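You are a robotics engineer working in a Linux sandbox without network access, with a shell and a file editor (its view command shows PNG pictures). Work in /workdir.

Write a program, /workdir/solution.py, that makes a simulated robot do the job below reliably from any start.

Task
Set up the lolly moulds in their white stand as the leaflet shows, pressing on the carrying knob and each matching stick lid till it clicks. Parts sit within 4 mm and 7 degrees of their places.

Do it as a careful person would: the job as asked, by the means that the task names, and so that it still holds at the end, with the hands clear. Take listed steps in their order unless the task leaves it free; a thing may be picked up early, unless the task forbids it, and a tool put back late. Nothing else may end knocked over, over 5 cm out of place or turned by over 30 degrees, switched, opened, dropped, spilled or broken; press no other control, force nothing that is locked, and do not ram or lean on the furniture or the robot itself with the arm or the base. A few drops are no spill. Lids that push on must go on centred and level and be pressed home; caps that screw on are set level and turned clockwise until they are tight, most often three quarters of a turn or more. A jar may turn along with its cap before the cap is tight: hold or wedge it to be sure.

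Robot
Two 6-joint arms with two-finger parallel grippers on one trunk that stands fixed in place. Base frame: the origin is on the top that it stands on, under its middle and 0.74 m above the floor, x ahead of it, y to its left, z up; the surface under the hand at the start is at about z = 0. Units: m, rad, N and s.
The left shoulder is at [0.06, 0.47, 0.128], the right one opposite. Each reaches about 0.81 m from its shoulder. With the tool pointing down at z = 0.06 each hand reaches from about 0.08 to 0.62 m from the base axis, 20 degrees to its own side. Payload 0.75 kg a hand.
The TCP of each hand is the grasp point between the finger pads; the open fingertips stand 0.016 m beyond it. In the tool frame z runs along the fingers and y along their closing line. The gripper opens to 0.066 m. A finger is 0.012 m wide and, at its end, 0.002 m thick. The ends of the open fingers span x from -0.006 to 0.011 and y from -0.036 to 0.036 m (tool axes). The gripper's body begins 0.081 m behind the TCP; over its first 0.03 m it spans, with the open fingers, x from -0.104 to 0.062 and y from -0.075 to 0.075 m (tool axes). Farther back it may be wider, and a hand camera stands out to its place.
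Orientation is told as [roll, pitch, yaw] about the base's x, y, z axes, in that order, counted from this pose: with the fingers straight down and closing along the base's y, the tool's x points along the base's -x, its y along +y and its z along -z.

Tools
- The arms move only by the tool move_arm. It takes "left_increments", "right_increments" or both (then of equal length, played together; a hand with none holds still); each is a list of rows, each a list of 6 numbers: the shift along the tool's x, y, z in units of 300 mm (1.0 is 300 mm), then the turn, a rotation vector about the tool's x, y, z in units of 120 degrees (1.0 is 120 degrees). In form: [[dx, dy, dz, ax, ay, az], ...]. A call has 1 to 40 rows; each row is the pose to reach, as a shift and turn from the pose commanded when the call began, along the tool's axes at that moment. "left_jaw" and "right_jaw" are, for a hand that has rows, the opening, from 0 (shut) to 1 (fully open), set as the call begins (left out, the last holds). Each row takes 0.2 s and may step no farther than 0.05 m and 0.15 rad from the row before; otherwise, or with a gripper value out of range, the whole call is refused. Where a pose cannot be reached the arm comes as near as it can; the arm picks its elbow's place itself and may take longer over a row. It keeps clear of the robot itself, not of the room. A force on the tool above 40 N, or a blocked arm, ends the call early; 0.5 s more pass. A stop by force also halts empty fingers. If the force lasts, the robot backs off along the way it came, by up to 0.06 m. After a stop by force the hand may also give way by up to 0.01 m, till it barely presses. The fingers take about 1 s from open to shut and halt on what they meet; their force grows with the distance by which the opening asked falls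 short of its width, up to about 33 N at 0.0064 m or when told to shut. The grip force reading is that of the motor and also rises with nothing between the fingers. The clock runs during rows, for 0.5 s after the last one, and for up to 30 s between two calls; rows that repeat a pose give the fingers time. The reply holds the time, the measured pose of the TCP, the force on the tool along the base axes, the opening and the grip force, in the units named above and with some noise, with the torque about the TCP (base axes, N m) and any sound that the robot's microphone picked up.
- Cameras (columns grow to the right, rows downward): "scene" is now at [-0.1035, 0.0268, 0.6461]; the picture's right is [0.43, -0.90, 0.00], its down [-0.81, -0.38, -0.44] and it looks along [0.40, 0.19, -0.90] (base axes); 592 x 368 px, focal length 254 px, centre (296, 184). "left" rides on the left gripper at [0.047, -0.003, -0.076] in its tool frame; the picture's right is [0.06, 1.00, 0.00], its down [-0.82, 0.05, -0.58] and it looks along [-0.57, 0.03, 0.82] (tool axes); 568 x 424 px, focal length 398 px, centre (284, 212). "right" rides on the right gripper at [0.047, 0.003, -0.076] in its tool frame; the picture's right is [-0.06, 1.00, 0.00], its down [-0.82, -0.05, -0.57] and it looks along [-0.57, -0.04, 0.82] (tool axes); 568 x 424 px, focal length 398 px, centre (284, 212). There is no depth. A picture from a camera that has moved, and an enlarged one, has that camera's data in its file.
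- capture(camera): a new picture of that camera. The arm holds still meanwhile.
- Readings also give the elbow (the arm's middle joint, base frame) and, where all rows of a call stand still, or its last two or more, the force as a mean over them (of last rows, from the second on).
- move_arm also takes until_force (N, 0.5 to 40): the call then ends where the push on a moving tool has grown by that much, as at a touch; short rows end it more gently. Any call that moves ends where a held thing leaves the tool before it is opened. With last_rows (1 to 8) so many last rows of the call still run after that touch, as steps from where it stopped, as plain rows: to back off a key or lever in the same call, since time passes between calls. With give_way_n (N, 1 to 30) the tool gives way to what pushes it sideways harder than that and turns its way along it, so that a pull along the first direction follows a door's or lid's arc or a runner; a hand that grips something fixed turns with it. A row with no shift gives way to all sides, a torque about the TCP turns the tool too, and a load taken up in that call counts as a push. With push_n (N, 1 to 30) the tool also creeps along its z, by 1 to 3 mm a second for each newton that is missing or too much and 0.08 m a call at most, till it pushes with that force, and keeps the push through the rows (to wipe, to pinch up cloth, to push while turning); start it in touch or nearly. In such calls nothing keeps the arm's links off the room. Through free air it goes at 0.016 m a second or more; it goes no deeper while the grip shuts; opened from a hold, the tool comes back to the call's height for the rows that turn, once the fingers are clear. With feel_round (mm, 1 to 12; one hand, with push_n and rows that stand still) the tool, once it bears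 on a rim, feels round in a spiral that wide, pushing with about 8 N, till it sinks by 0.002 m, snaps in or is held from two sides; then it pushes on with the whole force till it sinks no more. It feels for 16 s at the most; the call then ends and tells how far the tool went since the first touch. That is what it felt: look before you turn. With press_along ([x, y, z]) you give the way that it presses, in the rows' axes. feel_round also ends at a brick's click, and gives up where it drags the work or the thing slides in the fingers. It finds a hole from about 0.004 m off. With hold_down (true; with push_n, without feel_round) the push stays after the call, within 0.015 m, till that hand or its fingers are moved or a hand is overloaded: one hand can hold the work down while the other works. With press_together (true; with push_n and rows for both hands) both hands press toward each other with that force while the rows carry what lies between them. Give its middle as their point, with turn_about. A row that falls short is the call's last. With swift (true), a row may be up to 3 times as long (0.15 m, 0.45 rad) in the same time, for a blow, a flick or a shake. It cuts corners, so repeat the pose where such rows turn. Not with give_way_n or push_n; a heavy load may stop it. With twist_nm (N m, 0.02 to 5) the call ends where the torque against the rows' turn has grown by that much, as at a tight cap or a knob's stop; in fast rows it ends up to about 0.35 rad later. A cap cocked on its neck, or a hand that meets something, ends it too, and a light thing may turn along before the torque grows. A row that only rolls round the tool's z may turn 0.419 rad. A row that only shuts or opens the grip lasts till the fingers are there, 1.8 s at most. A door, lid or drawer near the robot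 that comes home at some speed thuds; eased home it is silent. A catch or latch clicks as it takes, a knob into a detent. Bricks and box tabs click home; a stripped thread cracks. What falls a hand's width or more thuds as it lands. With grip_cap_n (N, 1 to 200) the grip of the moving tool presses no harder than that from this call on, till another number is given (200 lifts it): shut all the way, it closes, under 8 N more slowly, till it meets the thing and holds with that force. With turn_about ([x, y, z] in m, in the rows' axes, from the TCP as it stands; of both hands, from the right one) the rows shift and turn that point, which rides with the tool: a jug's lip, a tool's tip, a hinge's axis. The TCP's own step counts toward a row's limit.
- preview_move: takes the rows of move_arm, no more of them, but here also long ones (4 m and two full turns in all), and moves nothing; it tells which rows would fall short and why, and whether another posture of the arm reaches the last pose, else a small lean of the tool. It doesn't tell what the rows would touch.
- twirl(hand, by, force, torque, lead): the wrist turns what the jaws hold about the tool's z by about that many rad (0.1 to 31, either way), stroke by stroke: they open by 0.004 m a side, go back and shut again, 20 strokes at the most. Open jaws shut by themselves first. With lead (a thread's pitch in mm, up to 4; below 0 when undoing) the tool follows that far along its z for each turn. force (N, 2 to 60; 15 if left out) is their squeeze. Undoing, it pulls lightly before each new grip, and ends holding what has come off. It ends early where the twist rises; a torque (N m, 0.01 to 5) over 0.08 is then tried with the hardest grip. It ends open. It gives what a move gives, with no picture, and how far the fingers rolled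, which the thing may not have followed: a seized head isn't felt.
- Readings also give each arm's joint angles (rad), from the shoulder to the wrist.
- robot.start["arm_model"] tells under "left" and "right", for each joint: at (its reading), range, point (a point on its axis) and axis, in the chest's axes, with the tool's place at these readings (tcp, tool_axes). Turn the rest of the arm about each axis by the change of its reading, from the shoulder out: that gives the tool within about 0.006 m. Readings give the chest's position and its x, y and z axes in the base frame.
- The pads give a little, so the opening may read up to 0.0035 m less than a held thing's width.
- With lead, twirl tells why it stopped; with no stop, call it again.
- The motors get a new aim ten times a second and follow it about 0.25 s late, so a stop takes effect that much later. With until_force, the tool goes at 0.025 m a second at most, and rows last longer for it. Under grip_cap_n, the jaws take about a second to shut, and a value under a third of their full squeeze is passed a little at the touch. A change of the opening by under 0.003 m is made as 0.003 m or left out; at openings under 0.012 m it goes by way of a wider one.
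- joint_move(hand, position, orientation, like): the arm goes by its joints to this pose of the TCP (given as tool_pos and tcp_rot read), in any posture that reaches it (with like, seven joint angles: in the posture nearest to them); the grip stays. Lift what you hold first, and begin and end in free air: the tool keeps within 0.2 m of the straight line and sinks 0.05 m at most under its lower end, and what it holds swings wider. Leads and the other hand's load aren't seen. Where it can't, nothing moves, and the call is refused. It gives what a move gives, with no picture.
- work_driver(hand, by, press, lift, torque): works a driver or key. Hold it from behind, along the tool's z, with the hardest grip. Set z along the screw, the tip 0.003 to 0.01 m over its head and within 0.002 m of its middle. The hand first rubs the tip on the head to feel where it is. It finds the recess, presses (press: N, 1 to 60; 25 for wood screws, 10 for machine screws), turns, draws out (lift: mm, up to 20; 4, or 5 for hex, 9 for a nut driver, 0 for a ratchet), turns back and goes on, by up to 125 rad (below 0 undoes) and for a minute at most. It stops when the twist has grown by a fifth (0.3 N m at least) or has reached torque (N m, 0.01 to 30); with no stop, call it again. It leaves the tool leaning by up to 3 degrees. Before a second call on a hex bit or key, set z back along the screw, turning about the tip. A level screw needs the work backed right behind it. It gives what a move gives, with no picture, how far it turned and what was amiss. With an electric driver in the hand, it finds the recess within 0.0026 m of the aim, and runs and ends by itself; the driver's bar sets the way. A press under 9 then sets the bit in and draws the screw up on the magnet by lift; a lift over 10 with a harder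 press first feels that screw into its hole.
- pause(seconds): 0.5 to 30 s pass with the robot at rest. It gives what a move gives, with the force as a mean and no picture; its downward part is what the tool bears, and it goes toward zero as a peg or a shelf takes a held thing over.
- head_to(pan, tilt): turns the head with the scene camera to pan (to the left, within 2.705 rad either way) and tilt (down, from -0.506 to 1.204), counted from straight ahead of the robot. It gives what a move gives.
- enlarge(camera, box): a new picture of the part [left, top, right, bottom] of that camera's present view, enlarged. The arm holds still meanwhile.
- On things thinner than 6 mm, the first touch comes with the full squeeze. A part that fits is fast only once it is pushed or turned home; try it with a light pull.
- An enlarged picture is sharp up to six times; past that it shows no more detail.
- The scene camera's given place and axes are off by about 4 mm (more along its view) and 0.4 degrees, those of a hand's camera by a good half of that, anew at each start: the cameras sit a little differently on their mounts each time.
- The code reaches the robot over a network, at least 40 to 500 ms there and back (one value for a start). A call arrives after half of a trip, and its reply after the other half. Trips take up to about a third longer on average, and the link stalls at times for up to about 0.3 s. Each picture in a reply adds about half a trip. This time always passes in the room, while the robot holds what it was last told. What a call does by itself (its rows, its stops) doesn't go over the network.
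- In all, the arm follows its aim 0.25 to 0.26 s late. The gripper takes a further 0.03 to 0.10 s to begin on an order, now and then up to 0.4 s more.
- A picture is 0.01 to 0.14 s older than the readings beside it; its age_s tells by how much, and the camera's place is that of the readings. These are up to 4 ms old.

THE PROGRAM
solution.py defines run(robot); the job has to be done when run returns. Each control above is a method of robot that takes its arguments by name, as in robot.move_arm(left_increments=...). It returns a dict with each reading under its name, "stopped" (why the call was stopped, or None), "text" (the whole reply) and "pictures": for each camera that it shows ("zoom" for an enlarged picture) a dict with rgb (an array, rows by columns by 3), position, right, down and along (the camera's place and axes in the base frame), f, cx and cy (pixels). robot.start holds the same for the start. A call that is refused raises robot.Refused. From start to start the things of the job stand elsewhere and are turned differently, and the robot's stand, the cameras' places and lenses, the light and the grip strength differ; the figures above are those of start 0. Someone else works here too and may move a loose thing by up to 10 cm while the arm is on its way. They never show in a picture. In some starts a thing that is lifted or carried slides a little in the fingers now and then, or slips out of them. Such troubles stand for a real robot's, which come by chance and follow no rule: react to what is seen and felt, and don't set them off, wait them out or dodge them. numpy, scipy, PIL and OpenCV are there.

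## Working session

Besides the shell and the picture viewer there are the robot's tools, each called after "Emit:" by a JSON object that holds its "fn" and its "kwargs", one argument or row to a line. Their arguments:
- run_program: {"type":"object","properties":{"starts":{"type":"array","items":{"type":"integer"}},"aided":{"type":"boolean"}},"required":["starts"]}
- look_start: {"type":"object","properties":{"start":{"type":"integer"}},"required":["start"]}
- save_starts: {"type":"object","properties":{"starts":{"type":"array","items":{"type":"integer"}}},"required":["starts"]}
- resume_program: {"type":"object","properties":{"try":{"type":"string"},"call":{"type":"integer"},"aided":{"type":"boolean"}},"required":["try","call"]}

Start 0 reads:
time: 0.0
left_tool_pos: [0.2963, 0.444, 0.3604]
left_tcp_rot: [0.0, 0.016, 0.0]
left_force: [0.7, 0.6, 0.3]
left_torque: [0.0, 0.01, 0.04]
left_finger_gap: 0.066
left_grip_force: 0.1
left_joint angles: [0.108, -0.297, 0.0, 1.428, 0.002, 2.026, 0.108]
left_elbow: [0.03, 0.473, 0.4319]
right_tool_pos: [0.3951, -0.4697, 0.2024]
right_tcp_rot: [-0.002, 0.017, 0.007]
right_force: [0.4, 0.1, -0.3]
right_torque: [-0.03, -0.01, 0.0]
right_finger_gap: 0.066
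right_grip_force: 0.2
right_joint angles: [0.002, -0.065, 0.0, 1.733, -0.002, 1.492, -0.005]
right_elbow: [0.1, -0.4701, 0.431]
chest position: [-0.0, 0.0001, 0.128]
chest axes: [[1.0, 0.0, 0.0], [0.0, 1.0, 0.0], [0.0, 0.0, 1.0]]
head pan, tilt: [0.442, 1.115]
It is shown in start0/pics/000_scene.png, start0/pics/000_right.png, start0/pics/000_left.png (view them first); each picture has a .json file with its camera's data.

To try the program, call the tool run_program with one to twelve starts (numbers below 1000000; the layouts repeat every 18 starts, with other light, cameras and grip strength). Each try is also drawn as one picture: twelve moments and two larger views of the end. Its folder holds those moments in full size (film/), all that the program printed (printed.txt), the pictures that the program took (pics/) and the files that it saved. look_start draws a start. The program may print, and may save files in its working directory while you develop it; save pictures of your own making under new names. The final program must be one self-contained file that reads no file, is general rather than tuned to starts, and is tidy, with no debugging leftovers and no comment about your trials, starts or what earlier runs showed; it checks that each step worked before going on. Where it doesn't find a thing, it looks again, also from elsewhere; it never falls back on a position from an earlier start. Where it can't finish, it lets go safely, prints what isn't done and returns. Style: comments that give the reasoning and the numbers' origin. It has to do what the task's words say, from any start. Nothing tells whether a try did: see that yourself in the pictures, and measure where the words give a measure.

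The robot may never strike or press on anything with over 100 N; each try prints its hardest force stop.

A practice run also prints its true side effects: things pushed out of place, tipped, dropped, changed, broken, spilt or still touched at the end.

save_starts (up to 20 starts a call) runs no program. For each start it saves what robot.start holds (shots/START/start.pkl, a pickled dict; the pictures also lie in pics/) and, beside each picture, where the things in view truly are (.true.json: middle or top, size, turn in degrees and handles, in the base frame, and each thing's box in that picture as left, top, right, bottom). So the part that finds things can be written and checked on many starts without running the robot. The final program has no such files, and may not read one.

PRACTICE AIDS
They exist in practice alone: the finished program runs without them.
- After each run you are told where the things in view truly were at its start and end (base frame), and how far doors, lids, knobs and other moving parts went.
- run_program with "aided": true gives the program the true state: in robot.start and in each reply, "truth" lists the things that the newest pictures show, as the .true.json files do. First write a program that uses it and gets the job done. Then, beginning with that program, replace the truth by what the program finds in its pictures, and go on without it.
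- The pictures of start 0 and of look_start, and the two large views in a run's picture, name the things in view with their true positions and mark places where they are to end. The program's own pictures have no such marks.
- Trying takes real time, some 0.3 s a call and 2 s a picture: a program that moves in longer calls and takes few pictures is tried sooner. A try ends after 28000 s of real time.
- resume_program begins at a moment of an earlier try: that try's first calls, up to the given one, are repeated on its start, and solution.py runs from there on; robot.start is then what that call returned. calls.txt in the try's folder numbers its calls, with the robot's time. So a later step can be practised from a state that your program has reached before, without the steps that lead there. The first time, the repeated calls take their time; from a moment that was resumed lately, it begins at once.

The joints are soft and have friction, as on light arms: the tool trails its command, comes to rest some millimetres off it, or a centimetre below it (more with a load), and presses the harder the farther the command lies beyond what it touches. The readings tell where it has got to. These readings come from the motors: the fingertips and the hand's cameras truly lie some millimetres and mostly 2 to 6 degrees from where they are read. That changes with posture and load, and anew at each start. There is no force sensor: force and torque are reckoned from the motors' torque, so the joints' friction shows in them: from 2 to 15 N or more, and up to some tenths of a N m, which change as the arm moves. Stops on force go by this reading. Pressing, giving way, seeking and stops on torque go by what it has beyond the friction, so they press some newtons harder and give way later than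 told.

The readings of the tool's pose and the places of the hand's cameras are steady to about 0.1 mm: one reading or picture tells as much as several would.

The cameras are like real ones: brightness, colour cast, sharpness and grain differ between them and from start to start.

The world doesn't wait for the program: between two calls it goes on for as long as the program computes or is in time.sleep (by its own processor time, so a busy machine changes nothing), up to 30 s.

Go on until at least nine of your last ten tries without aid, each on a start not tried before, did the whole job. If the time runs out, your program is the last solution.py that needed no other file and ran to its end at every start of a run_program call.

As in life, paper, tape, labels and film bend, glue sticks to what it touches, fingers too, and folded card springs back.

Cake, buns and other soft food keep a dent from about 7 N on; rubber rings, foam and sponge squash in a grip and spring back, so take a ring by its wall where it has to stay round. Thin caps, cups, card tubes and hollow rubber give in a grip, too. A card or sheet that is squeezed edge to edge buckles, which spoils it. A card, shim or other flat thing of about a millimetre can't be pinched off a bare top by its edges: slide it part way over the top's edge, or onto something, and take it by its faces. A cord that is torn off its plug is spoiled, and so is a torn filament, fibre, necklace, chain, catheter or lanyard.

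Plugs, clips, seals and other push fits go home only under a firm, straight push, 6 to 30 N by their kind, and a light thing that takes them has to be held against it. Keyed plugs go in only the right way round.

```bash
cd /workdir && ls -laR . | head -50 && cat start0/pics/*.json && nproc && free -g && python3 -c "import cv2, scipy, numpy; print(cv2.__version__, scipy.__version__, numpy.__version__)"
```

```text
.:
total 16
drwxr-xr-x  4 agent agent 4096 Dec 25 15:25 .
drwxr-xr-x 22 root  root  4096 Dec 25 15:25 ..
drwxr-xr-x  2 agent agent 4096 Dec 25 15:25 pics
drwxr-xr-x  3 agent agent 4096 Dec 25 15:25 start0

./pics:
total 8
drwxr-xr-x 2 agent agent 4096 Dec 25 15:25 .
drwxr-xr-x 4 agent agent 4096 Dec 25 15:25 ..

./start0:
total 12
drwxr-xr-x 3 agent agent 4096 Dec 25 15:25 .
drwxr-xr-x 4 agent agent 4096 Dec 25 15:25 ..
drwxr-xr-x 2 agent agent 4096 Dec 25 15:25 pics

./start0/pics:
total 984
drwxr-xr-x 2 agent agent   4096 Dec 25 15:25 .
drwxr-xr-x 3 agent agent   4096 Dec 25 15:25 ..
-rw-r--r-- 1 agent agent    194 Jan  1  1970 000_left.json
-rw-r--r-- 1 agent agent 257242 Jan  1  1970 000_left.png
-rw-r--r-- 1 agent agent    196 Jan  1  1970 000_right.json
-rw-r--r-- 1 agent agent 351841 Jan  1  1970 000_right.png
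-rw-r--r-- 1 agent agent    199 Jan  1  1970 000_scene.json
-rw-r--r-- 1 agent agent 373815 Jan  1  1970 000_scene.png
{"position": [0.2513, 0.442, 0.4364], "right": [-0.0614, 0.9981, 0.002], "down": [0.825, 0.0496, 0.5629], "along": [0.5618, 0.0362, -0.8265], "f": 398.4, "cx": 284.0, "cy": 212.0, "age_s": 0.08}{"position": [0.35, -0.4669, 0.2785], "right": [0.0512, 0.9987, -0.0025], "down": [0.827, -0.041, 0.5607], "along": [0.5598, -0.0309, -0.828], "f": 398.4, "cx": 284.0, "cy": 212.0, "age_s": 0.088}{"position": [-0.1035, 0.0268, 0.6461], "right": [0.4281, -0.9037, 0.0], "down": [-0.8117, -0.3845, -0.4396], "along": [0.3973, 0.1882, -0.8982], "f": 253.8, "cx": 296.0, "cy": 184.0, "age_s": 0.092}2
               total        used        free      shared  buff/cache   available
Mem:               3           0           3           0           0           3
Swap:              0           0           0
4.12.0 1.16.1 2.3.5
```

View /workdir/start0/pics/000_scene.png

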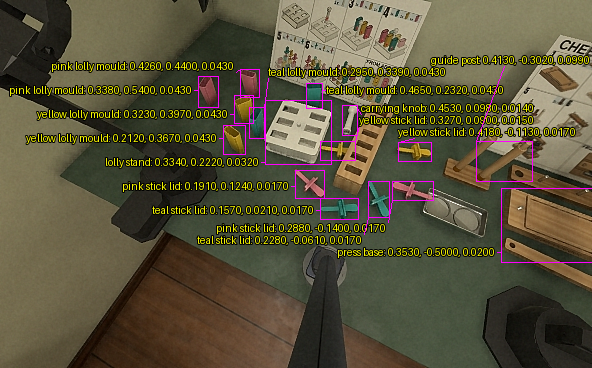

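View /workdir/start0/pics/000_right.png

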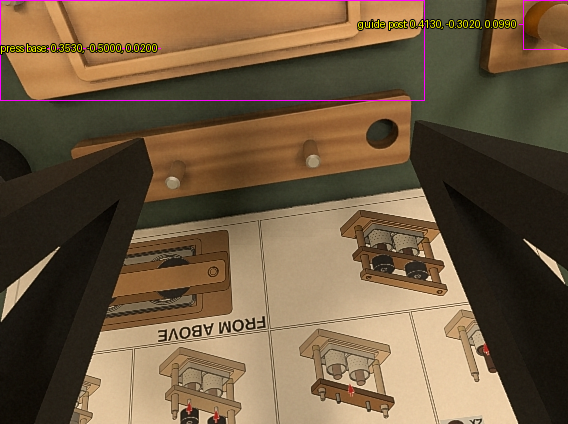

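View /workdir/start0/pics/000_left.png

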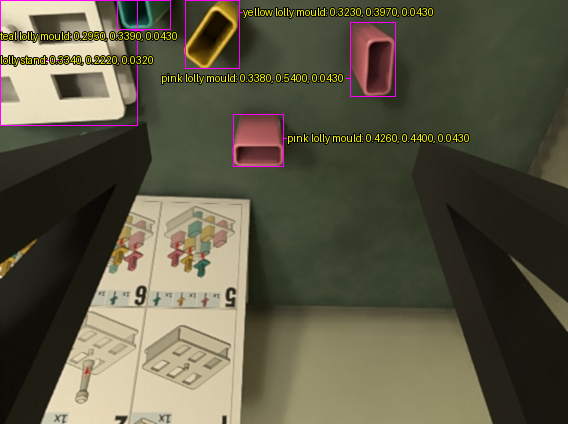

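Emit:
{"fn": "save_starts", "kwargs": {
  "starts": [0,1,2,3,4,5,6,7,8,9,10,11,12,13,14,15,16,17]
}}

```text
shots/0: start.pkl, pics/000_scene.true.json, pics/000_right.true.json, pics/000_left.true.json
shots/1: start.pkl, pics/000_scene.true.json, pics/000_right.true.json, pics/000_left.true.json
shots/2: start.pkl, pics/000_scene.true.json, pics/000_right.true.json, pics/000_left.true.json
shots/3: start.pkl, pics/000_scene.true.json, pics/000_right.true.json, pics/000_left.true.json
shots/4: start.pkl, pics/000_scene.true.json, pics/000_right.true.json, pics/000_left.true.json
shots/5: start.pkl, pics/000_scene.true.json, pics/000_right.true.json, pics/000_left.true.json
shots/6: start.pkl, pics/000_scene.true.json, pics/000_right.true.json, pics/000_left.true.json
shots/7: start.pkl, pics/000_scene.true.json, pics/000_right.true.json, pics/000_left.true.json
shots/8: start.pkl, pics/000_scene.true.json, pics/000_right.true.json, pics/000_left.true.json
shots/9: start.pkl, pics/000_scene.true.json, pics/000_right.true.json, pics/000_left.true.json
shots/10: start.pkl, pics/000_scene.true.json, pics/000_right.true.json, pics/000_left.true.json
shots/11: start.pkl, pics/000_scene.true.json, pics/000_right.true.json, pics/000_left.true.json
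shots/12: start.pkl, pics/000_scene.true.json, pics/000_right.true.json, pics/000_left.true.json
shots/13: start.pkl, pics/000_scene.true.json, pics/000_right.true.json, pics/000_left.true.json
shots/14: start.pkl, pics/000_scene.true.json, pics/000_right.true.json, pics/000_left.true.json
shots/15: start.pkl, pics/000_scene.true.json, pics/000_right.true.json, pics/000_left.true.json
shots/16: start.pkl, pics/000_scene.true.json, pics/000_right.true.json, pics/000_left.true.json
shots/17: start.pkl, pics/000_scene.true.json, pics/000_right.true.json, pics/000_left.true.json
```

```bash
cd /workdir && ls shots/0 shots/0/pics && cat shots/0/pics/000_scene.true.json && python3 -c "
import pickle
s=pickle.load(open('shots/0/start.pkl','rb'))
for k,v in s.items():
    if k=='pictures':
        for c,p in v.items(): print(c,{a:(b if a!='rgb' else b.shape) for a,b in p.items()})
    else: print(k,repr(v))
"
```

```text
shots/0:
pics
start.pkl

shots/0/pics:
000_left.json
000_left.png
000_left.true.json
000_right.json
000_right.png
000_right.true.json
000_scene.json
000_scene.png
000_scene.true.json
{"time_s": 0.0, "things": [{"name": "lolly stand", "centre": [0.334, 0.222, 0.032], "size": [0.168, 0.156, 0.063], "yaw": 6.0, "tilt": 0, "foot_top_z": [0.0, 0.063], "box": [265, 100, 331, 164]}, {"name": "pink lolly mould", "centre": [0.338, 0.54, 0.043], "size": [0.024, 0.048, 0.085], "yaw": -83.0, "tilt": 0, "foot_top_z": [0.0, 0.085], "box": [198, 76, 218, 107]}, {"name": "yellow lolly mould", "centre": [0.323, 0.397, 0.043], "size": [0.024, 0.048, 0.085], "yaw": 54.0, "tilt": 0, "foot_top_z": [0.0, 0.085], "box": [234, 95, 253, 123]}, {"name": "teal lolly mould", "centre": [0.295, 0.339, 0.043], "size": [0.024, 0.048, 0.085], "yaw": -85.0, "tilt": 0, "foot_top_z": [0.0, 0.085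], "box": [249, 107, 264, 138]}, {"name": "teal lolly mould", "centre": [0.465, 0.232, 0.043], "size": [0.024, 0.048, 0.085], "yaw": -152.0, "tilt": 0, "foot_top_z": [0.0, 0.085], "box": [306, 83, 322, 108]}, {"name": "yellow lolly mould", "centre": [0.212, 0.367, 0.043], "size": [0.024, 0.048, 0.085], "yaw": -15.0, "tilt": 0, "foot_top_z": [0.0, 0.085], "box": [223, 125, 245, 154]}, {"name": "pink lolly mould", "centre": [0.426, 0.44, 0.043], "size": [0.024, 0.048, 0.085], "yaw": -177.0, "tilt": 0, "foot_top_z": [0.0, 0.085], "box": [240, 69, 259, 97]}, {"name": "pink stick lid", "centre": [0.288, -0.14, 0.017], "size": [0.03, 0.054, 0.104], "yaw": 86.0, "tilt": 103, "foot_top_z": [-0.009, 0.044], "box": [392, 181, 433, 200]}, {"name": "yellow stick lid", "centre": [0.418, -0.113, 0.017], "size": [0.03, 0.054, 0.104], "yaw": -66.0, "tilt": 102, "foot_top_z": [-0.009, 0.042], "box": [398, 142, 431, 161]}, {"name": "teal stick lid", "centre": [0.157, 0.021, 0.017], "size": [0.03, 0.054, 0.104], "yaw": -58.0, "tilt": 102, "foot_top_z": [-0.009, 0.042], "box": [320, 198, 358, 219]}, {"name": "teal stick lid", "centre": [0.228, -0.061, 0.017], "size": [0.03, 0.054, 0.104], "yaw": -132.0, "tilt": 102, "foot_top_z": [-0.009, 0.042], "box": [368, 181, 389, 217]}, {"name": "yellow stick lid", "centre": [0.327, 0.09, 0.015], "size": [0.03, 0.054, 0.104], "yaw": -74.0, "tilt": 91, "foot_top_z": [-0.001, 0.031], "box": [320, 141, 355, 160]}, {"name": "pink stick lid", "centre": [0.191, 0.124, 0.017], "size": [0.03, 0.054, 0.104], "yaw": -107.0, "tilt": 102, "foot_top_z": [-0.009, 0.042], "box": [295, 170, 324, 198]}, {"name": "carrying knob", "centre": [0.453, 0.098, 0.014], "size": [0.028, 0.028, 0.103], "yaw": -172.0, "tilt": 90, "foot_top_z": [0.0, 0.028], "box": [342, 105, 357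, 135]}, {"name": "press base", "centre": [0.353, -0.5, 0.02], "size": [0.244, 0.112, 0.039], "yaw": -90.0, "tilt": 0, "foot_top_z": [0.0, 0.039], "box": [501, 188, 592, 262]}, {"name": "guide post", "centre": [0.413, -0.302, 0.099], "size": [0.02, 0.02, 0.169], "yaw": -90.0, "tilt": 0, "foot_top_z": [0.014, 0.183], "box": [476, 141, 532, 181]}]}stopped None
text 'time: 0.0\nleft_tool_pos: [0.2963, 0.444, 0.3604]\nleft_tcp_rot: [0.0, 0.016, 0.0]\nleft_force: [0.7, 0.6, 0.3]\nleft_torque: [0.0, 0.01, 0.04]\nleft_finger_gap: 0.066\nleft_grip_force: 0.1\nleft_joint angles: [0.108, -0.297, 0.0, 1.428, 0.002, 2.026, 0.108]\nleft_elbow: [0.03, 0.473, 0.4319]\nright_tool_pos: [0.3951, -0.4697, 0.2024]\nright_tcp_rot: [-0.002, 0.017, 0.007]\nright_force: [0.4, 0.1, -0.3]\nright_torque: [-0.03, -0.01, 0.0]\nright_finger_gap: 0.066\nright_grip_force: 0.2\nright_joint angles: [0.002, -0.065, 0.0, 1.733, -0.002, 1.492, -0.005]\nright_elbow: [0.1, -0.4701, 0.431]\nchest position: [-0.0, 0.0001, 0.128]\nchest axes: [[1.0, 0.0, 0.0], [0.0, 1.0, 0.0], [0.0, 0.0, 1.0]]\nhead pan, tilt: [0.442, 1.115]'
time 0.0
left_tool_pos [0.2963, 0.444, 0.3604]
left_tcp_rot [0.0, 0.016, 0.0]
left_force [0.7, 0.6, 0.3]
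left_torque [0.0, 0.01, 0.04]
left_finger_gap 0.066
left_grip_force 0.1
left_joint angles [0.108, -0.297, 0.0, 1.428, 0.002, 2.026, 0.108]
left_elbow [0.03, 0.473, 0.4319]
right_tool_pos [0.3951, -0.4697, 0.2024]
right_tcp_rot [-0.002, 0.017, 0.007]
right_force [0.4, 0.1, -0.3]
right_torque [-0.03, -0.01, 0.0]
right_finger_gap 0.066
right_grip_force 0.2
right_joint angles [0.002, -0.065, 0.0, 1.733, -0.002, 1.492, -0.005]
right_elbow [0.1, -0.4701, 0.431]
chest position [-0.0, 0.0001, 0.128]
chest axes [[1.0, 0.0, 0.0], [0.0, 1.0, 0.0], [0.0, 0.0, 1.0]]
head pan, tilt [0.442, 1.115]
scene {'position': array([-0.1035,  0.0268,  0.6461]), 'right': array([ 0.4281, -0.9037,  0.    ]), 'down': array([-0.8117, -0.3845, -0.4396]), 'along': array([ 0.3973,  0.1882, -0.8982]), 'f': 253.8, 'cx': 296.0, 'cy': 184.0, 'age_s': 0.092, 'rgb': (368, 592, 3)}
right {'position': array([ 0.35  , -0.4669,  0.2785]), 'right': array([ 0.0512,  0.9987, -0.0025]), 'down': array([ 0.827 , -0.041 ,  0.5607]), 'along': array([ 0.5598, -0.0309, -0.828 ]), 'f': 398.4, 'cx': 284.0, 'cy': 212.0, 'age_s': 0.088, 'rgb': (424, 568, 3)}
left {'position': array([0.2513, 0.442 , 0.4364]), 'right': array([-0.0614,  0.9981,  0.002 ]), 'down': array([0.825 , 0.0496, 0.5629]), 'along': array([ 0.5618,  0.0362, -0.8265]), 'f': 398.4, 'cx': 284.0, 'cy': 212.0, 'age_s': 0.08, 'rgb': (424, 568, 3)}
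arm_model {'left': {'at': [0.10821, -0.29636, 0.0, 1.42716, 0.0014, 2.0265, 0.10751], 'range': [[-3.05433, 3.05433], [-1.81514, 1.22173], [0.0, 0.0], [0.03491, 3.10669], [-3.05433, 3.05433], [-1.8326, 2.19911], [-3.05433, 3.05433]], 'point': [[0.06, 0.47, -0.048], [0.06, 0.47, 0.0], [0.06, 0.47, 0.0], [0.0295, 0.4733, 0.3043], [0.2094, 0.4538, 0.3895], [0.2994, 0.444, 0.4321], [0.2977, 0.4441, 0.3274]], 'axis': [[0.0, 0.0, -1.0], [0.108, 0.9942, 0.0], [0.0, 0.0, 0.0], [0.108, 0.9942, 0.0], [-0.8995, 0.0977, -0.4259], [0.1086, 0.9941, -0.0013], [0.0158, -0.0005, 0.9999]], 'slides': [False, False, False, False, False, False, False], 'tcp': [0.2963, 0.4441, 0.2324], 'tool_axes': [[-0.9999, 0.0004, 0.015], [0.0004, 1.0, 0.0005], [-0.015, 0.0005, -0.9999]]}, 'right': {'at': [0.00227, -0.06475, 0.0, 1.73259, -0.00244, 1.49208, -0.00471], 'range': [[-3.05433, 3.05433], [-1.81514, 1.22173], [0.0, 0.0], [0.03491, 3.10669], [-3.05433, 3.05433], [-1.8326, 2.19911], [-3.05433, 3.05433]], 'point': [[0.06, -0.47, -0.048], [0.06, -0.47, 0.0], [0.06, -0.47, 0.0], [0.1, -0.4699, 0.3033], [0.2991, -0.4694, 0.2839], [0.3986, -0.4692, 0.2742], [0.3967, -0.4695, 0.1695]], 'axis': [[0.0, 0.0, 1.0], [-0.0023, 1.0, 0.0], [0.0, 0.0, 0.0], [-0.0023, 1.0, 0.0], [0.9953, 0.0023, -0.0969], [-0.0026, 1.0, -0.0024], [-0.0183, -0.0025, -0.9998]], 'slides': [False, False, False, False, False, False, False], 'tcp': [0.395, -0.4697, 0.0745], 'tool_axes': [[-0.9998, -0.0065, 0.0176], [-0.0066, 1.0, -0.0024], [-0.0175, -0.0025, -0.9998]]}}
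```

```bash
cd /workdir && mkdir -p tmp && python3 -c "
from PIL import Image, ImageDraw
for b in range(2):
    W=Image.new('RGB',(592*3,368*3))
    for i in range(9):
        im=Image.open(f'shots/{b*9+i}/pics/000_scene.png').convert('RGB')
        ImageDraw.Draw(im).text((5,5),str(b*9+i),fill='yellow')
        W.paste(im,((i%3)*592,(i//3)*368))
    W.save(f'tmp/all{b}.png')
"
```

```text
(no output)
```

View /workdir/tmp/all0.png

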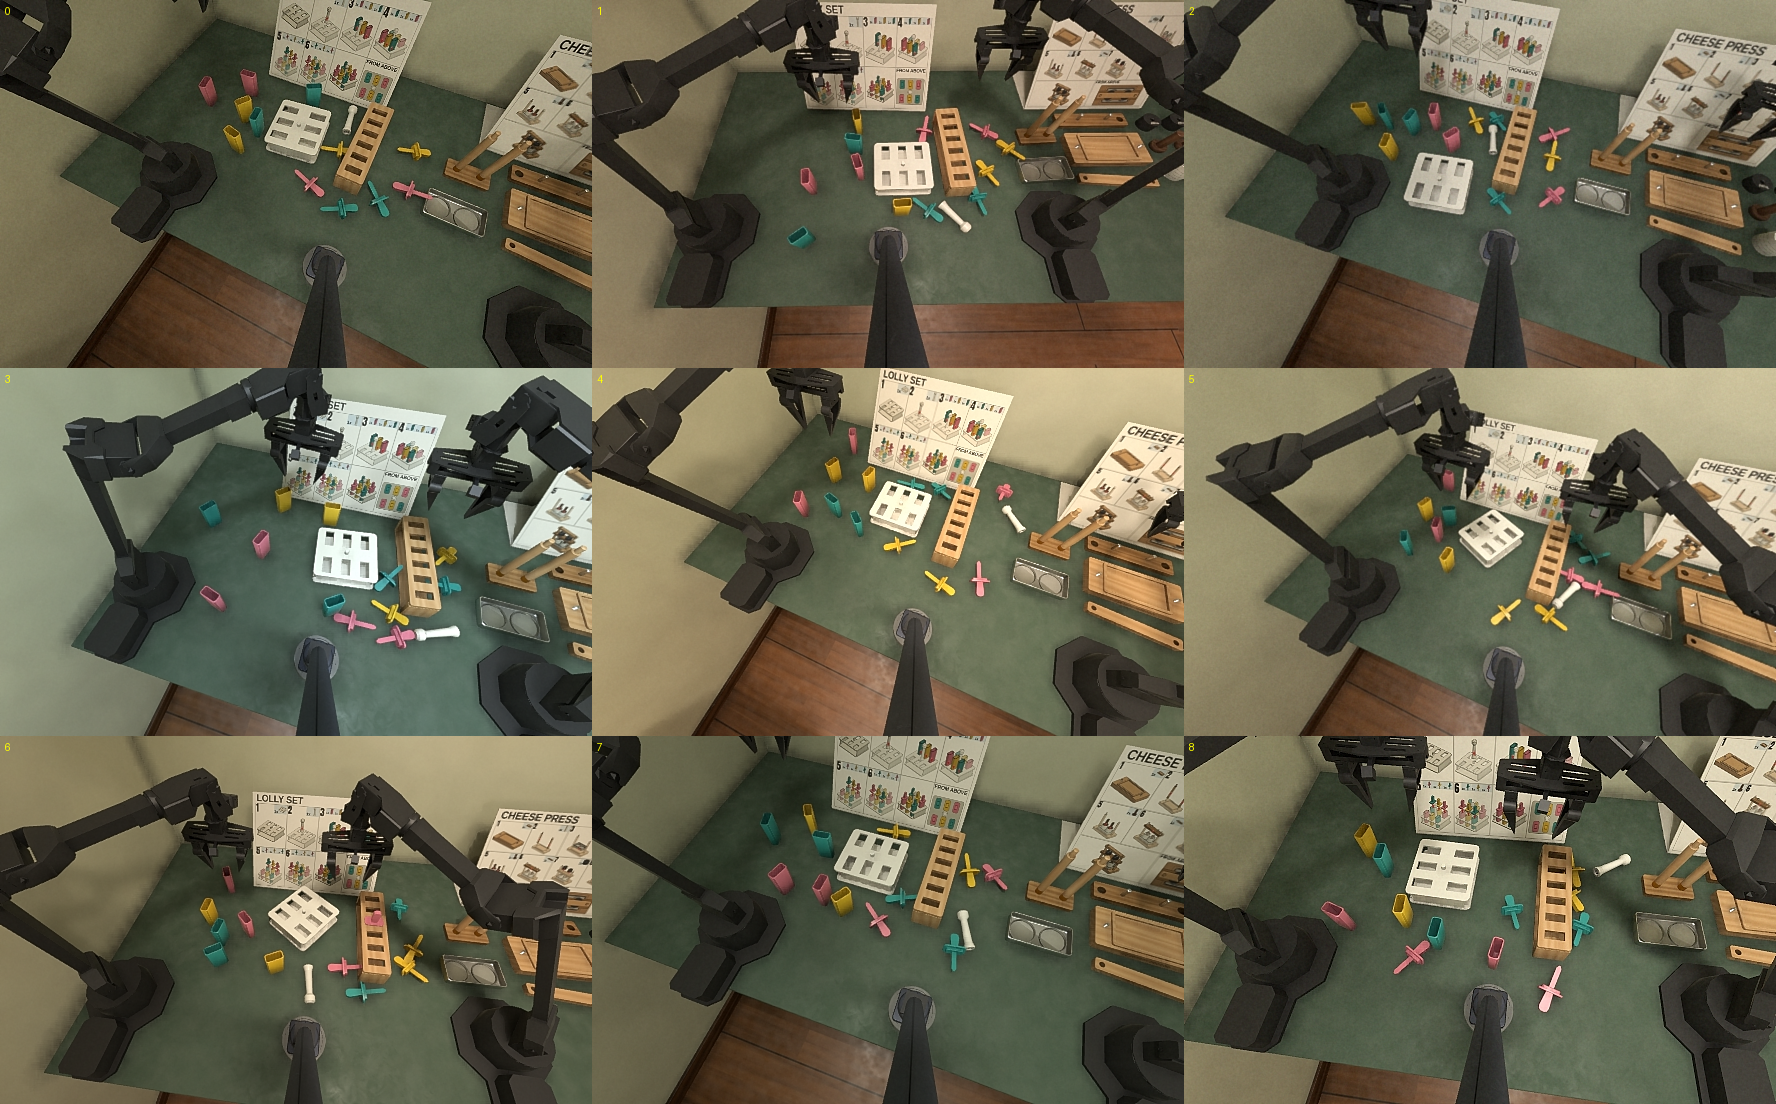

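View /workdir/tmp/all1.png

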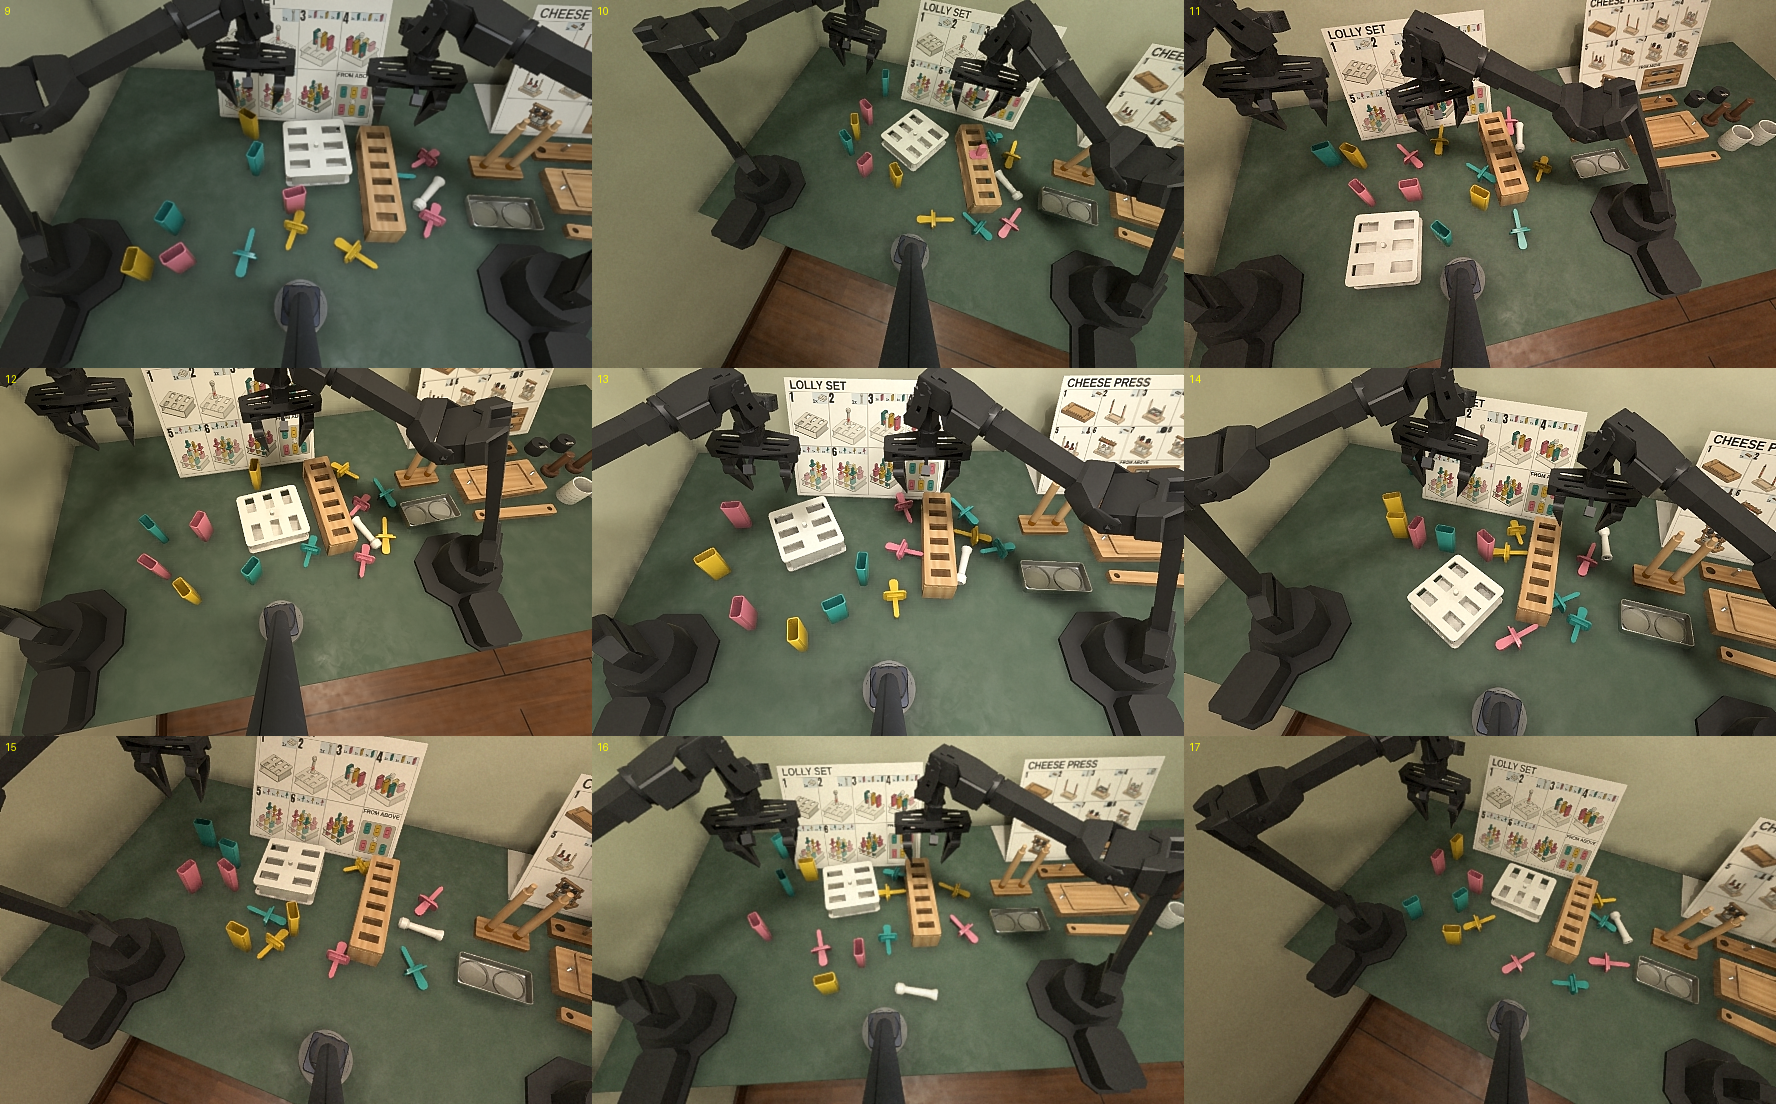

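```bash
cd /workdir && python3 -c "
import json,pickle
for s in range(18):
    st=pickle.load(open(f'shots/{s}/start.pkl','rb'))
    seen={}
    for c in ['scene','left','right']:
        for t in json.load(open(f'shots/{s}/pics/000_{c}.true.json'))['things']:
            seen[(t['name'],tuple(t['centre']))]=t
    print('--',s,st['left_tool_pos'],st['right_tool_pos'],st['pictures']['scene']['position'],st['pictures']['scene']['f'],st['pictures']['left']['f'])
    o=[]
    for t in seen.values():
        n=t['name']
        if 'lolly' in n or 'lid' in n or 'knob' in n:
            if 'mould' in n: o.append('%sM(%d,%d)'%(n[0],t['centre'][0]*1000,t['centre'][1]*1000)+('' if t['tilt']==0 else 'T%d'%t['tilt']))
            else: o.append('%s(%d,%d,%d y%d t%d)'%(n[0]+'L' if 'lid' in n else n.split()[1],t['centre'][0]*1000,t['centre'][1]*1000,t['centre'][2]*1000,t['yaw'],t['tilt']))
    print(' '.join(o))
"

```

```text
-- 0 [0.2963, 0.444, 0.3604] [0.3951, -0.4697, 0.2024] [-0.1035  0.0268  0.6461] 253.8 398.4
stand(334,222,32 y6 t0) pM(338,540) yM(323,397) tM(295,339) tM(465,232) yM(212,367) pM(426,440) pL(288,-140,17 y86 t103) yL(418,-113,17 y-66 t102) tL(157,21,17 y-58 t102) tL(228,-61,17 y-132 t102) yL(327,90,15 y-74 t91) pL(191,124,17 y-107 t102) knob(453,98,14 y-172 t90)
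-- 1 [0.3262, 0.1352, 0.2295] [0.3947, -0.2711, 0.2299] [-0.0991 -0.0008  0.6444] 233.8 398.4
stand(233,-45,32 y91 t0) pM(227,86) yM(102,-37) tM(309,101) tM(21,220) yM(394,95) pM(181,224) pL(377,-321,17 y-113 t102) yL(301,-394,17 y36 t103) tL(134,-263,17 y10 t102) tL(106,-111,17 y-127 t102) yL(220,-305,17 y23 t102) pL(383,-125,17 y166 t102) knob(84,-188,14 y41 t90)
-- 2 [0.2866, 0.3062, 0.3287] [0.3946, -0.4702, 0.2023] [-0.1029  0.0177  0.6436] 230.0 398.4
stand(135,212,32 y-83 t0) pM(346,308) yM(195,399) tM(302,370) tM(300,464) yM(290,538) pM(274,223) pL(411,-82,17 y123 t102) yL(329,-89,17 y-180 t102) tL(133,32,17 y52 t102) tL(409,110,17 y43 t102) yL(392,186,17 y-142 t102) pL(187,-110,17 y-36 t102) knob(337,107,13 y108 t89)
-- 3 [0.3277, 0.133, 0.2581] [0.3075, -0.1733, 0.2713] [-0.0947  0.0193  0.6514] 251.3 398.4
stand(284,-14,32 y-82 t0) pM(246,220) yM(411,56) tM(127,-9) tM(307,408) yM(426,213) pM(60,277) pL(112,-72,17 y88 t102) yL(164,-153,17 y-104 t102) tL(262,-143,17 y145 t102) tL(279,-284,17 y-79 t102) yL(375,-291,17 y-36 t102) pL(103,-173,17 y-61 t102) knob(144,-268,14 y-158 t90) set(579,34,133 y-89 t0)
-- 4 [0.2931, 0.3703, 0.3132] [0.3944, -0.4697, 0.2018] [-0.1016  0.0244  0.6466] 223.7 398.4
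stand(353,170,32 y-90 t0) pM(576,460) yM(413,314) tM(228,270) tM(263,375) yM(405,452) pM(227,477) pL(212,-135,17 y-161 t102) yL(226,123,17 y122 t102) tL(476,178,17 y-75 t102) tL(490,66,17 y52 t102) yL(153,-29,17 y-104 t102) pL(571,-144,17 y-12 t102) knob(470,-195,14 y-138 t90)
-- 5 [0.2697, 0.2298, 0.3053] [0.344, -0.0708, 0.2281] [-0.0935  0.0265  0.6552] 227.0 398.4
stand(375,169,32 y152 t0) pM(574,428) yM(395,430) tM(398,336) tM(236,414) yM(224,259) pM(324,346) pL(330,-105,17 y-89 t102) yL(146,38,17 y148 t102) tL(428,-177,17 y122 t102) tL(480,-112,17 y39 t102) yL(174,-83,17 y65 t102) pL(312,-205,17 y83 t103) knob(259,-112,14 y-28 t90)
-- 6 [0.3429, 0.2391, 0.2308] [0.3455, -0.0633, 0.2281] [-0.0884  0.0087  0.6558] 243.2 398.4
stand(352,37,32 y-37 t0) pM(461,306) yM(319,326) tM(179,261) tM(251,271) yM(176,97) pM(288,202) pL(201,-101,17 y95 t102) yL(285,-299,17 y150 t102) tL(137,-151,17 y98 t102) tL(429,-271,17 y-9 t102) yL(216,-279,17 y45 t102) pL(330,-170,64 y0 t0) knob(140,0,14 y8 t90) set(577,20,133 y-90 t0)
-- 7 [0.3589, 0.4384, 0.2992] [0.3948, -0.4697, 0.2023] [-0.1002  0.0205  0.6465] 275.2 398.4
stand(353,220,32 y-90 t0) pM(208,301) yM(192,239) tM(352,535) tM(349,364) yM(421,440) pM(204,417) pL(419,-117,17 y41 t102) yL(485,202,17 y-70 t102) tL(166,-59,17 y9 t102) tL(273,100,17 y109 t102) yL(419,-44,17 y-157 t102) pL(189,148,17 y-127 t102) knob(236,-74,13 y-70 t89)
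-- 8 [0.2878, 0.2063, 0.2823] [0.2849, -0.0444, 0.2586] [-0.0987  0.0078  0.6454] 290.4 398.4
stand(320,150,32 y-2 t0) pM(159,363) yM(382,365) tM(326,305) tM(145,133) yM(191,221) pM(115,-1) pL(93,184,17 y-32 t102) yL(382,-177,21 y-124 t107) tL(211,-194,17 y-18 t102) tL(237,-32,17 y16 t102) yL(305,-168,22 y-97 t107) pL(63,-129,17 y162 t102) knob(411,-283,14 y123 t90) set(566,55,133 y-88 t0)
-- 9 [0.3355, 0.109, 0.2286] [0.314, -0.1601, 0.2303] [-0.0926  0.0039  0.6507] 304.9 398.4
stand(370,-17,32 y-173 t0) pM(73,247) yM(57,324) tM(325,125) tM(158,288) yM(432,157) pM(220,26) pL(204,-283,17 y-27 t102) yL(116,-111,17 y53 t102) tL(105,121,17 y170 t102) tL(320,-211,15 y88 t91) yL(161,22,17 y-14 t102) pL(372,-294,17 y-50 t102) knob(274,-288,13 y47 t89) set(583,41,133 y-91 t0)
-- 10 [0.3927, 0.2853, 0.2297] [0.3482, -0.0461, 0.2279] [-0.1012  0.0203  0.6457] 225.8 398.4
stand(360,91,32 y153 t0) pM(202,202) yM(198,104) tM(261,288) tM(557,262) yM(329,286) pM(400,275) pL(178,-246,17 y159 t102) yL(411,-225,17 y176 t102) tL(137,-157,17 y-115 t102) tL(456,-149,17 y-52 t102) yL(116,-43,17 y106 t102) pL(334,-110,64 y20 t0) knob(296,-228,14 y48 t90) set(632,-18,133 y-91 t0)
-- 11 [0.2792, 0.2189, 0.3052] [0.2869, -0.0162, 0.2277] [-0.0963 -0.0147  0.6486] 259.6 398.4
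stand(113,164,32 y172 t0) pM(246,88) yM(185,-81) tM(413,309) tM(112,28) yM(391,235) pM(266,212) pL(381,89,17 y-145 t102) yL(421,-9,17 y163 t102) tL(94,-163,17 y177 t102) tL(279,-106,15 y-137 t91) yL(252,-278,17 y-35 t102) pL(449,-238,17 y170 t102) knob(379,-252,13 y-103 t89) set(577,20,133 y-90 t0)
-- 12 [0.3703, 0.2705, 0.2606] [0.345, -0.0695, 0.2283] [-0.1004 -0.0104  0.6443] 262.2 398.4
stand(282,-19,32 y96 t0) pM(275,166) yM(105,204) tM(288,289) tM(130,49) yM(424,10) pM(180,282) pL(288,-268,17 y-48 t102) yL(415,-258,17 y35 t102) tL(171,-100,17 y-25 t102) tL(320,-350,17 y-159 t102) yL(183,-310,17 y168 t102) pL(122,-233,17 y-26 t102) knob(201,-264,13 y-65 t89) set(584,31,133 y-90 t0)
-- 13 [0.3446, 0.2361, 0.2303] [0.3434, -0.0728, 0.2279] [-8.95e-02 -5.00e-04  6.54e-01] 299.2 398.4
stand(379,212,32 y-156 t0) pM(147,309) yM(100,186) tM(255,60) tM(155,113) yM(270,414) pM(422,399) pL(471,-47,14 y-161 t84) yL(372,-220,17 y-99 t102) tL(329,-278,17 y-73 t102) tL(456,-210,17 y-140 t102) yL(194,-15,17 y4 t102) pL(326,-41,17 y66 t102) knob(282,-185,14 y-18 t90) set(617,52,133 y-93 t0)
-- 14 [0.2975, 0.1919, 0.2921] [0.3425, -0.0777, 0.2283] [-0.0888  0.0198  0.658 ] 300.9 398.4
stand(215,151,32 y-27 t0) pM(364,306) yM(438,407) tM(364,227) tM(636,431) yM(375,365) pM(369,122) pL(168,-4,17 y130 t102) yL(461,54,17 y23 t102) tL(282,-88,15 y128 t91) tL(231,-131,17 y-13 t102) yL(387,61,17 y96 t102) pL(423,-142,17 y167 t102) knob(493,-186,14 y-174 t90)
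-- 15 [0.3093, 0.395, 0.2992] [0.3941, -0.4699, 0.2018] [-0.0946  0.0234  0.6528] 305.9 398.4
stand(414,222,32 y-174 t0) pM(290,448) yM(259,158) tM(446,489) tM(397,389) yM(173,255) pM(328,358) pL(208,34,17 y-2 t102) yL(196,186,17 y-18 t102) tL(265,231,17 y-91 t102) tL(248,-130,17 y-139 t102) yL(496,52,17 y-46 t102) pL(446,-143,17 y153 t102) knob(356,-132,14 y-93 t90)
-- 16 [0.2882, 0.2067, 0.2925] [0.3351, -0.1073, 0.229] [-0.0905 -0.0032  0.653 ] 254.9 398.4
stand(418,89,32 y-172 t0) pM(277,329) yM(109,133) tM(601,327) tM(433,288) yM(486,222) pM(186,56) pL(223,165,17 y-169 t102) yL(405,-234,17 y-113 t102) tL(238,-18,17 y1 t102) tL(480,-61,17 y65 t102) yL(405,-30,16 y91 t94) pL(264,-234,17 y-142 t102) knob(92,-81,14 y-103 t90)
-- 17 [0.3141, 0.3294, 0.2815] [0.3962, -0.4711, 0.2747] [-0.0985  0.0283  0.6509] 235.0 398.4
stand(390,99,32 y88 t0) pM(370,405) yM(144,227) tM(174,378) tM(261,262) yM(465,382) pM(344,252) pL(264,-201,17 y104 t102) yL(470,-140,15 y121 t91) tL(161,-117,17 y-67 t102) tL(395,-155,17 y-103 t102) yL(230,183,17 y133 t102) pL(159,28,17 y143 t102) knob(400,-215,13 y-58 t89)
```

Emit:
{"fn": "look_start", "kwargs": {
  "start": 6
}}

```text
time: 0.0
left_tool_pos: [0.3429, 0.2391, 0.2308]
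left_tcp_rot: [0.014, 0.012, -0.002]
left_force: [-0.1, 0.4, 0.5]
left_torque: [0.01, 0.01, -0.02]
left_finger_gap: 0.0661
left_grip_force: 0.2
left_joint angles: [0.686, 0.031, 0.0, 1.524, -0.002, 1.604, 0.682]
left_elbow: [0.1131, 0.426, 0.4261]
right_tool_pos: [0.3455, -0.0633, 0.2281]
right_tcp_rot: [-0.019, 0.014, 0.008]
right_force: [-0.3, 1.5, 0.4]
right_torque: [0.01, 0.0, 0.0]
right_finger_gap: 0.0661
right_grip_force: 0.1
right_joint angles: [0.958, 0.571, 0.0, 0.731, 0.002, 1.862, 0.949]
right_elbow: [0.182, -0.2959, 0.3479]
chest position: [0.0003, 0.0, 0.1281]
chest axes: [[1.0, 0.0004, 0.0], [-0.0004, 1.0, 0.0], [0.0, 0.0, 1.0]]
head pan, tilt: [0.122, 0.97]
pictures: runs/002_start6/pics/000_scene.png, runs/002_start6/pics/000_right.png, runs/002_start6/pics/000_left.png
```

```bash
cd /workdir && python3 -c "
from PIL import Image
W=Image.new('RGB',(1184+568,848))
W.paste(Image.open('runs/002_start6/pics/000_scene.png').resize((1184,736),Image.LANCZOS),(0,0))
W.paste(Image.open('runs/002_start6/pics/000_left.png'),(1184,0))
W.paste(Image.open('runs/002_start6/pics/000_right.png'),(1184,424))
W.save('tmp/a.png')
"; cat shots/6/pics/000_right.true.json | python3 -m json.tool --compact | cut -c1-2500
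```

```text
{"time_s":0.0,"things":[{"name":"lolly stand","centre":[0.352,0.037,0.032],"size":[0.168,0.156,0.063],"yaw":-37.0,"tilt":0,"foot_top_z":[0.0,0.063],"box":[294,0,568,182]},{"name":"pink lolly mould","centre":[0.461,0.306,0.043],"size":[0.024,0.048,0.085],"yaw":113.0,"tilt":0,"foot_top_z":[0.0,0.085]},{"name":"yellow lolly mould","centre":[0.319,0.326,0.043],"size":[0.024,0.048,0.085],"yaw":87.0,"tilt":0,"foot_top_z":[0.0,0.085]},{"name":"teal lolly mould","centre":[0.179,0.261,0.043],"size":[0.024,0.048,0.085],"yaw":-146.0,"tilt":0,"foot_top_z":[0.0,0.085]},{"name":"teal lolly mould","centre":[0.251,0.271,0.043],"size":[0.024,0.048,0.085],"yaw":-98.0,"tilt":0,"foot_top_z":[0.0,0.085]},{"name":"yellow lolly mould","centre":[0.176,0.097,0.043],"size":[0.024,0.048,0.085],"yaw":-153.0,"tilt":0,"foot_top_z":[0.0,0.085]},{"name":"pink lolly mould","centre":[0.288,0.202,0.043],"size":[0.024,0.048,0.085],"yaw":-45.0,"tilt":0,"foot_top_z":[0.0,0.085]},{"name":"pink stick lid","centre":[0.201,-0.101,0.017],"size":[0.03,0.054,0.104],"yaw":95.0,"tilt":102,"foot_top_z":[-0.009,0.042]},{"name":"yellow stick lid","centre":[0.285,-0.299,0.017],"size":[0.03,0.054,0.104],"yaw":150.0,"tilt":102,"foot_top_z":[-0.009,0.042]},{"name":"teal stick lid","centre":[0.137,-0.151,0.017],"size":[0.03,0.054,0.104],"yaw":98.0,"tilt":102,"foot_top_z":[-0.009,0.042]},{"name":"teal stick lid","centre":[0.429,-0.271,0.017],"size":[0.03,0.054,0.104],"yaw":-9.0,"tilt":102,"foot_top_z":[-0.009,0.042],"box":[24,102,55,156]},{"name":"yellow stick lid","centre":[0.216,-0.279,0.017],"size":[0.03,0.054,0.104],"yaw":45.0,"tilt":102,"foot_top_z":[-0.009,0.042]},{"name":"pink stick lid","centre":[0.33,-0.17,0.064],"size":[0.03,0.054,0.104],"yaw":0.0,"tilt":0,"foot_top_z":[0.012,0.116],"box":[51,0,163,60]},{"name":"carrying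 knob","centre":[0.14,0.0,0.014],"size":[0.028,0.028,0.103],"yaw":8.0,"tilt":90,"foot_top_z":[0.0,0.028]},{"name":"drying holder","centre":[0.308,-0.17,0.035],"size":[0.072,0.276,0.07],"yaw":-90.0,"tilt":0,"foot_top_z":[0.0,0.07],"box":[40,0,226,210]},{"name":"lolly set leaflet","centre":[0.577,0.02,0.133],"size":[0.42,0.193,0.265],"yaw":-90.0,"tilt":0,"foot_top_z":[0.0,0.265],"box":[133,196,568,424]}]}
```

View /workdir/tmp/a.png

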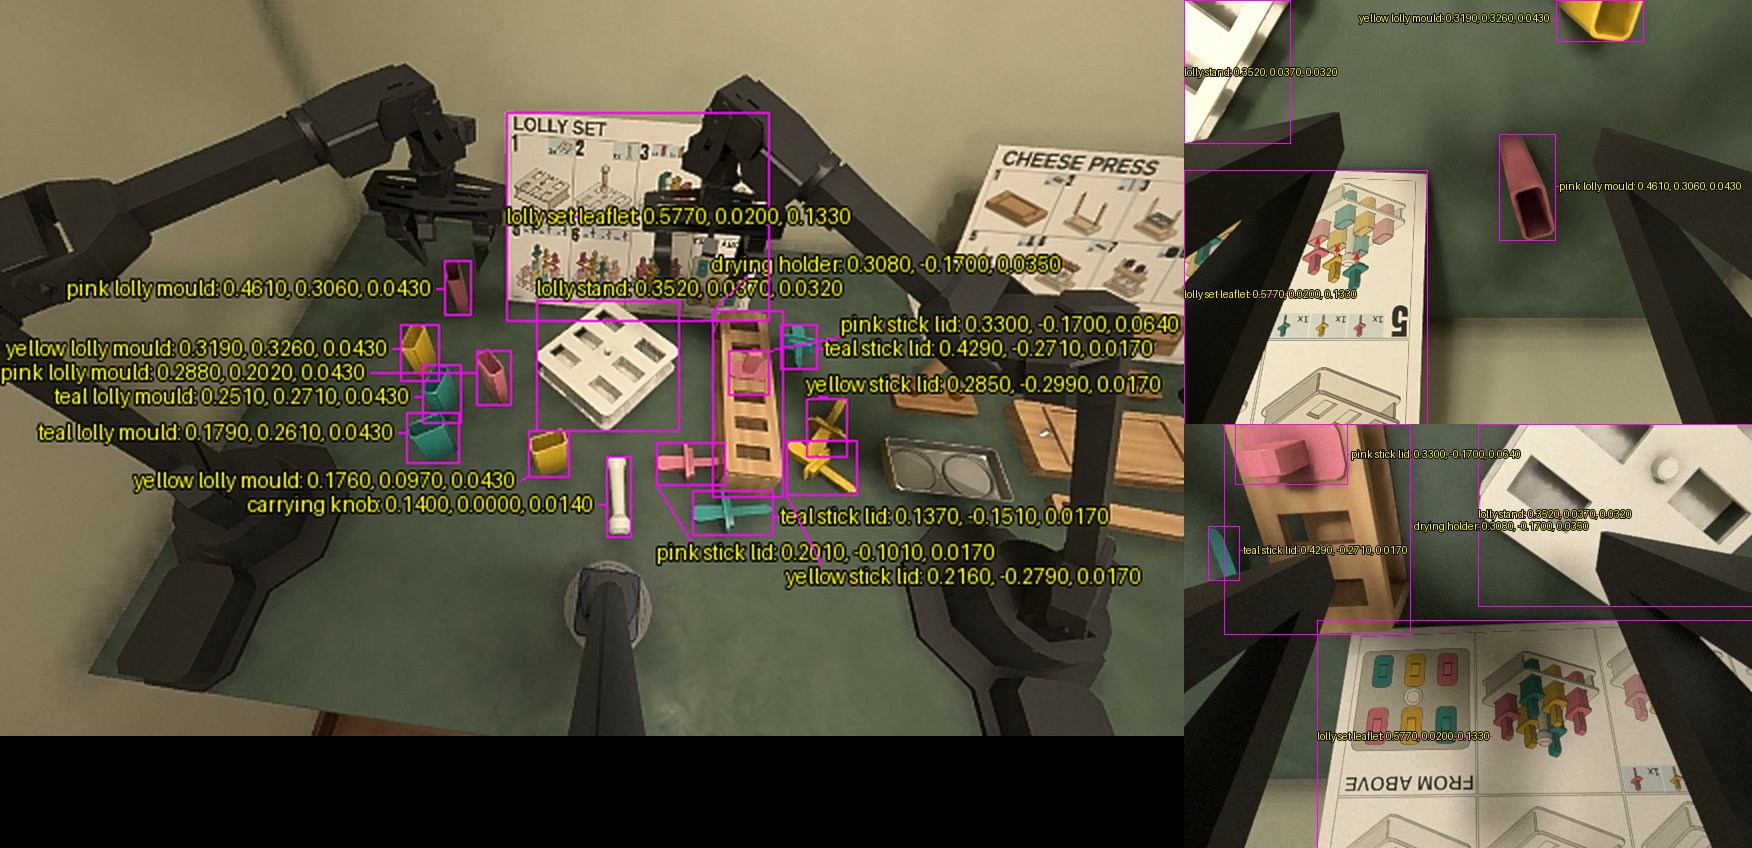

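```bash
cd /workdir && cat > solution.py <<'E'
import numpy as np, time
def run(robot):
    r=robot.head_to(pan=0.25,tilt=0.75)
    print(r['text'])
    print(r['pictures'].keys())
    r=robot.capture(camera='scene')
    p=r['pictures']['scene']
    def px(P):
        d=np.array(P)-p['position']
        return p['cx']+p['f']*d@p['right']/(d@p['along']),p['cy']+p['f']*d@p['down']/(d@p['along'])
    u,v=px([0.62,0.12,0.13])
    r=robot.enlarge(camera='scene',box=[int(u-100),int(v-62),int(u+100),int(v+62)])
    print(r['text'], {k:v for k,v in r['pictures']['zoom'].items() if k!='rgb'}, r['pictures']['zoom']['rgb'].shape)
    for du in (-45,45):
        for dv in (-25,25):
            r=robot.enlarge(camera='scene',box=[int(u+du-50),int(v+dv-31),int(u+du+50),int(v+dv+31)])
    print(r['time'])
    print(dir(robot))
    print(r.get('truth'))
E
```

```text
(no output)
```

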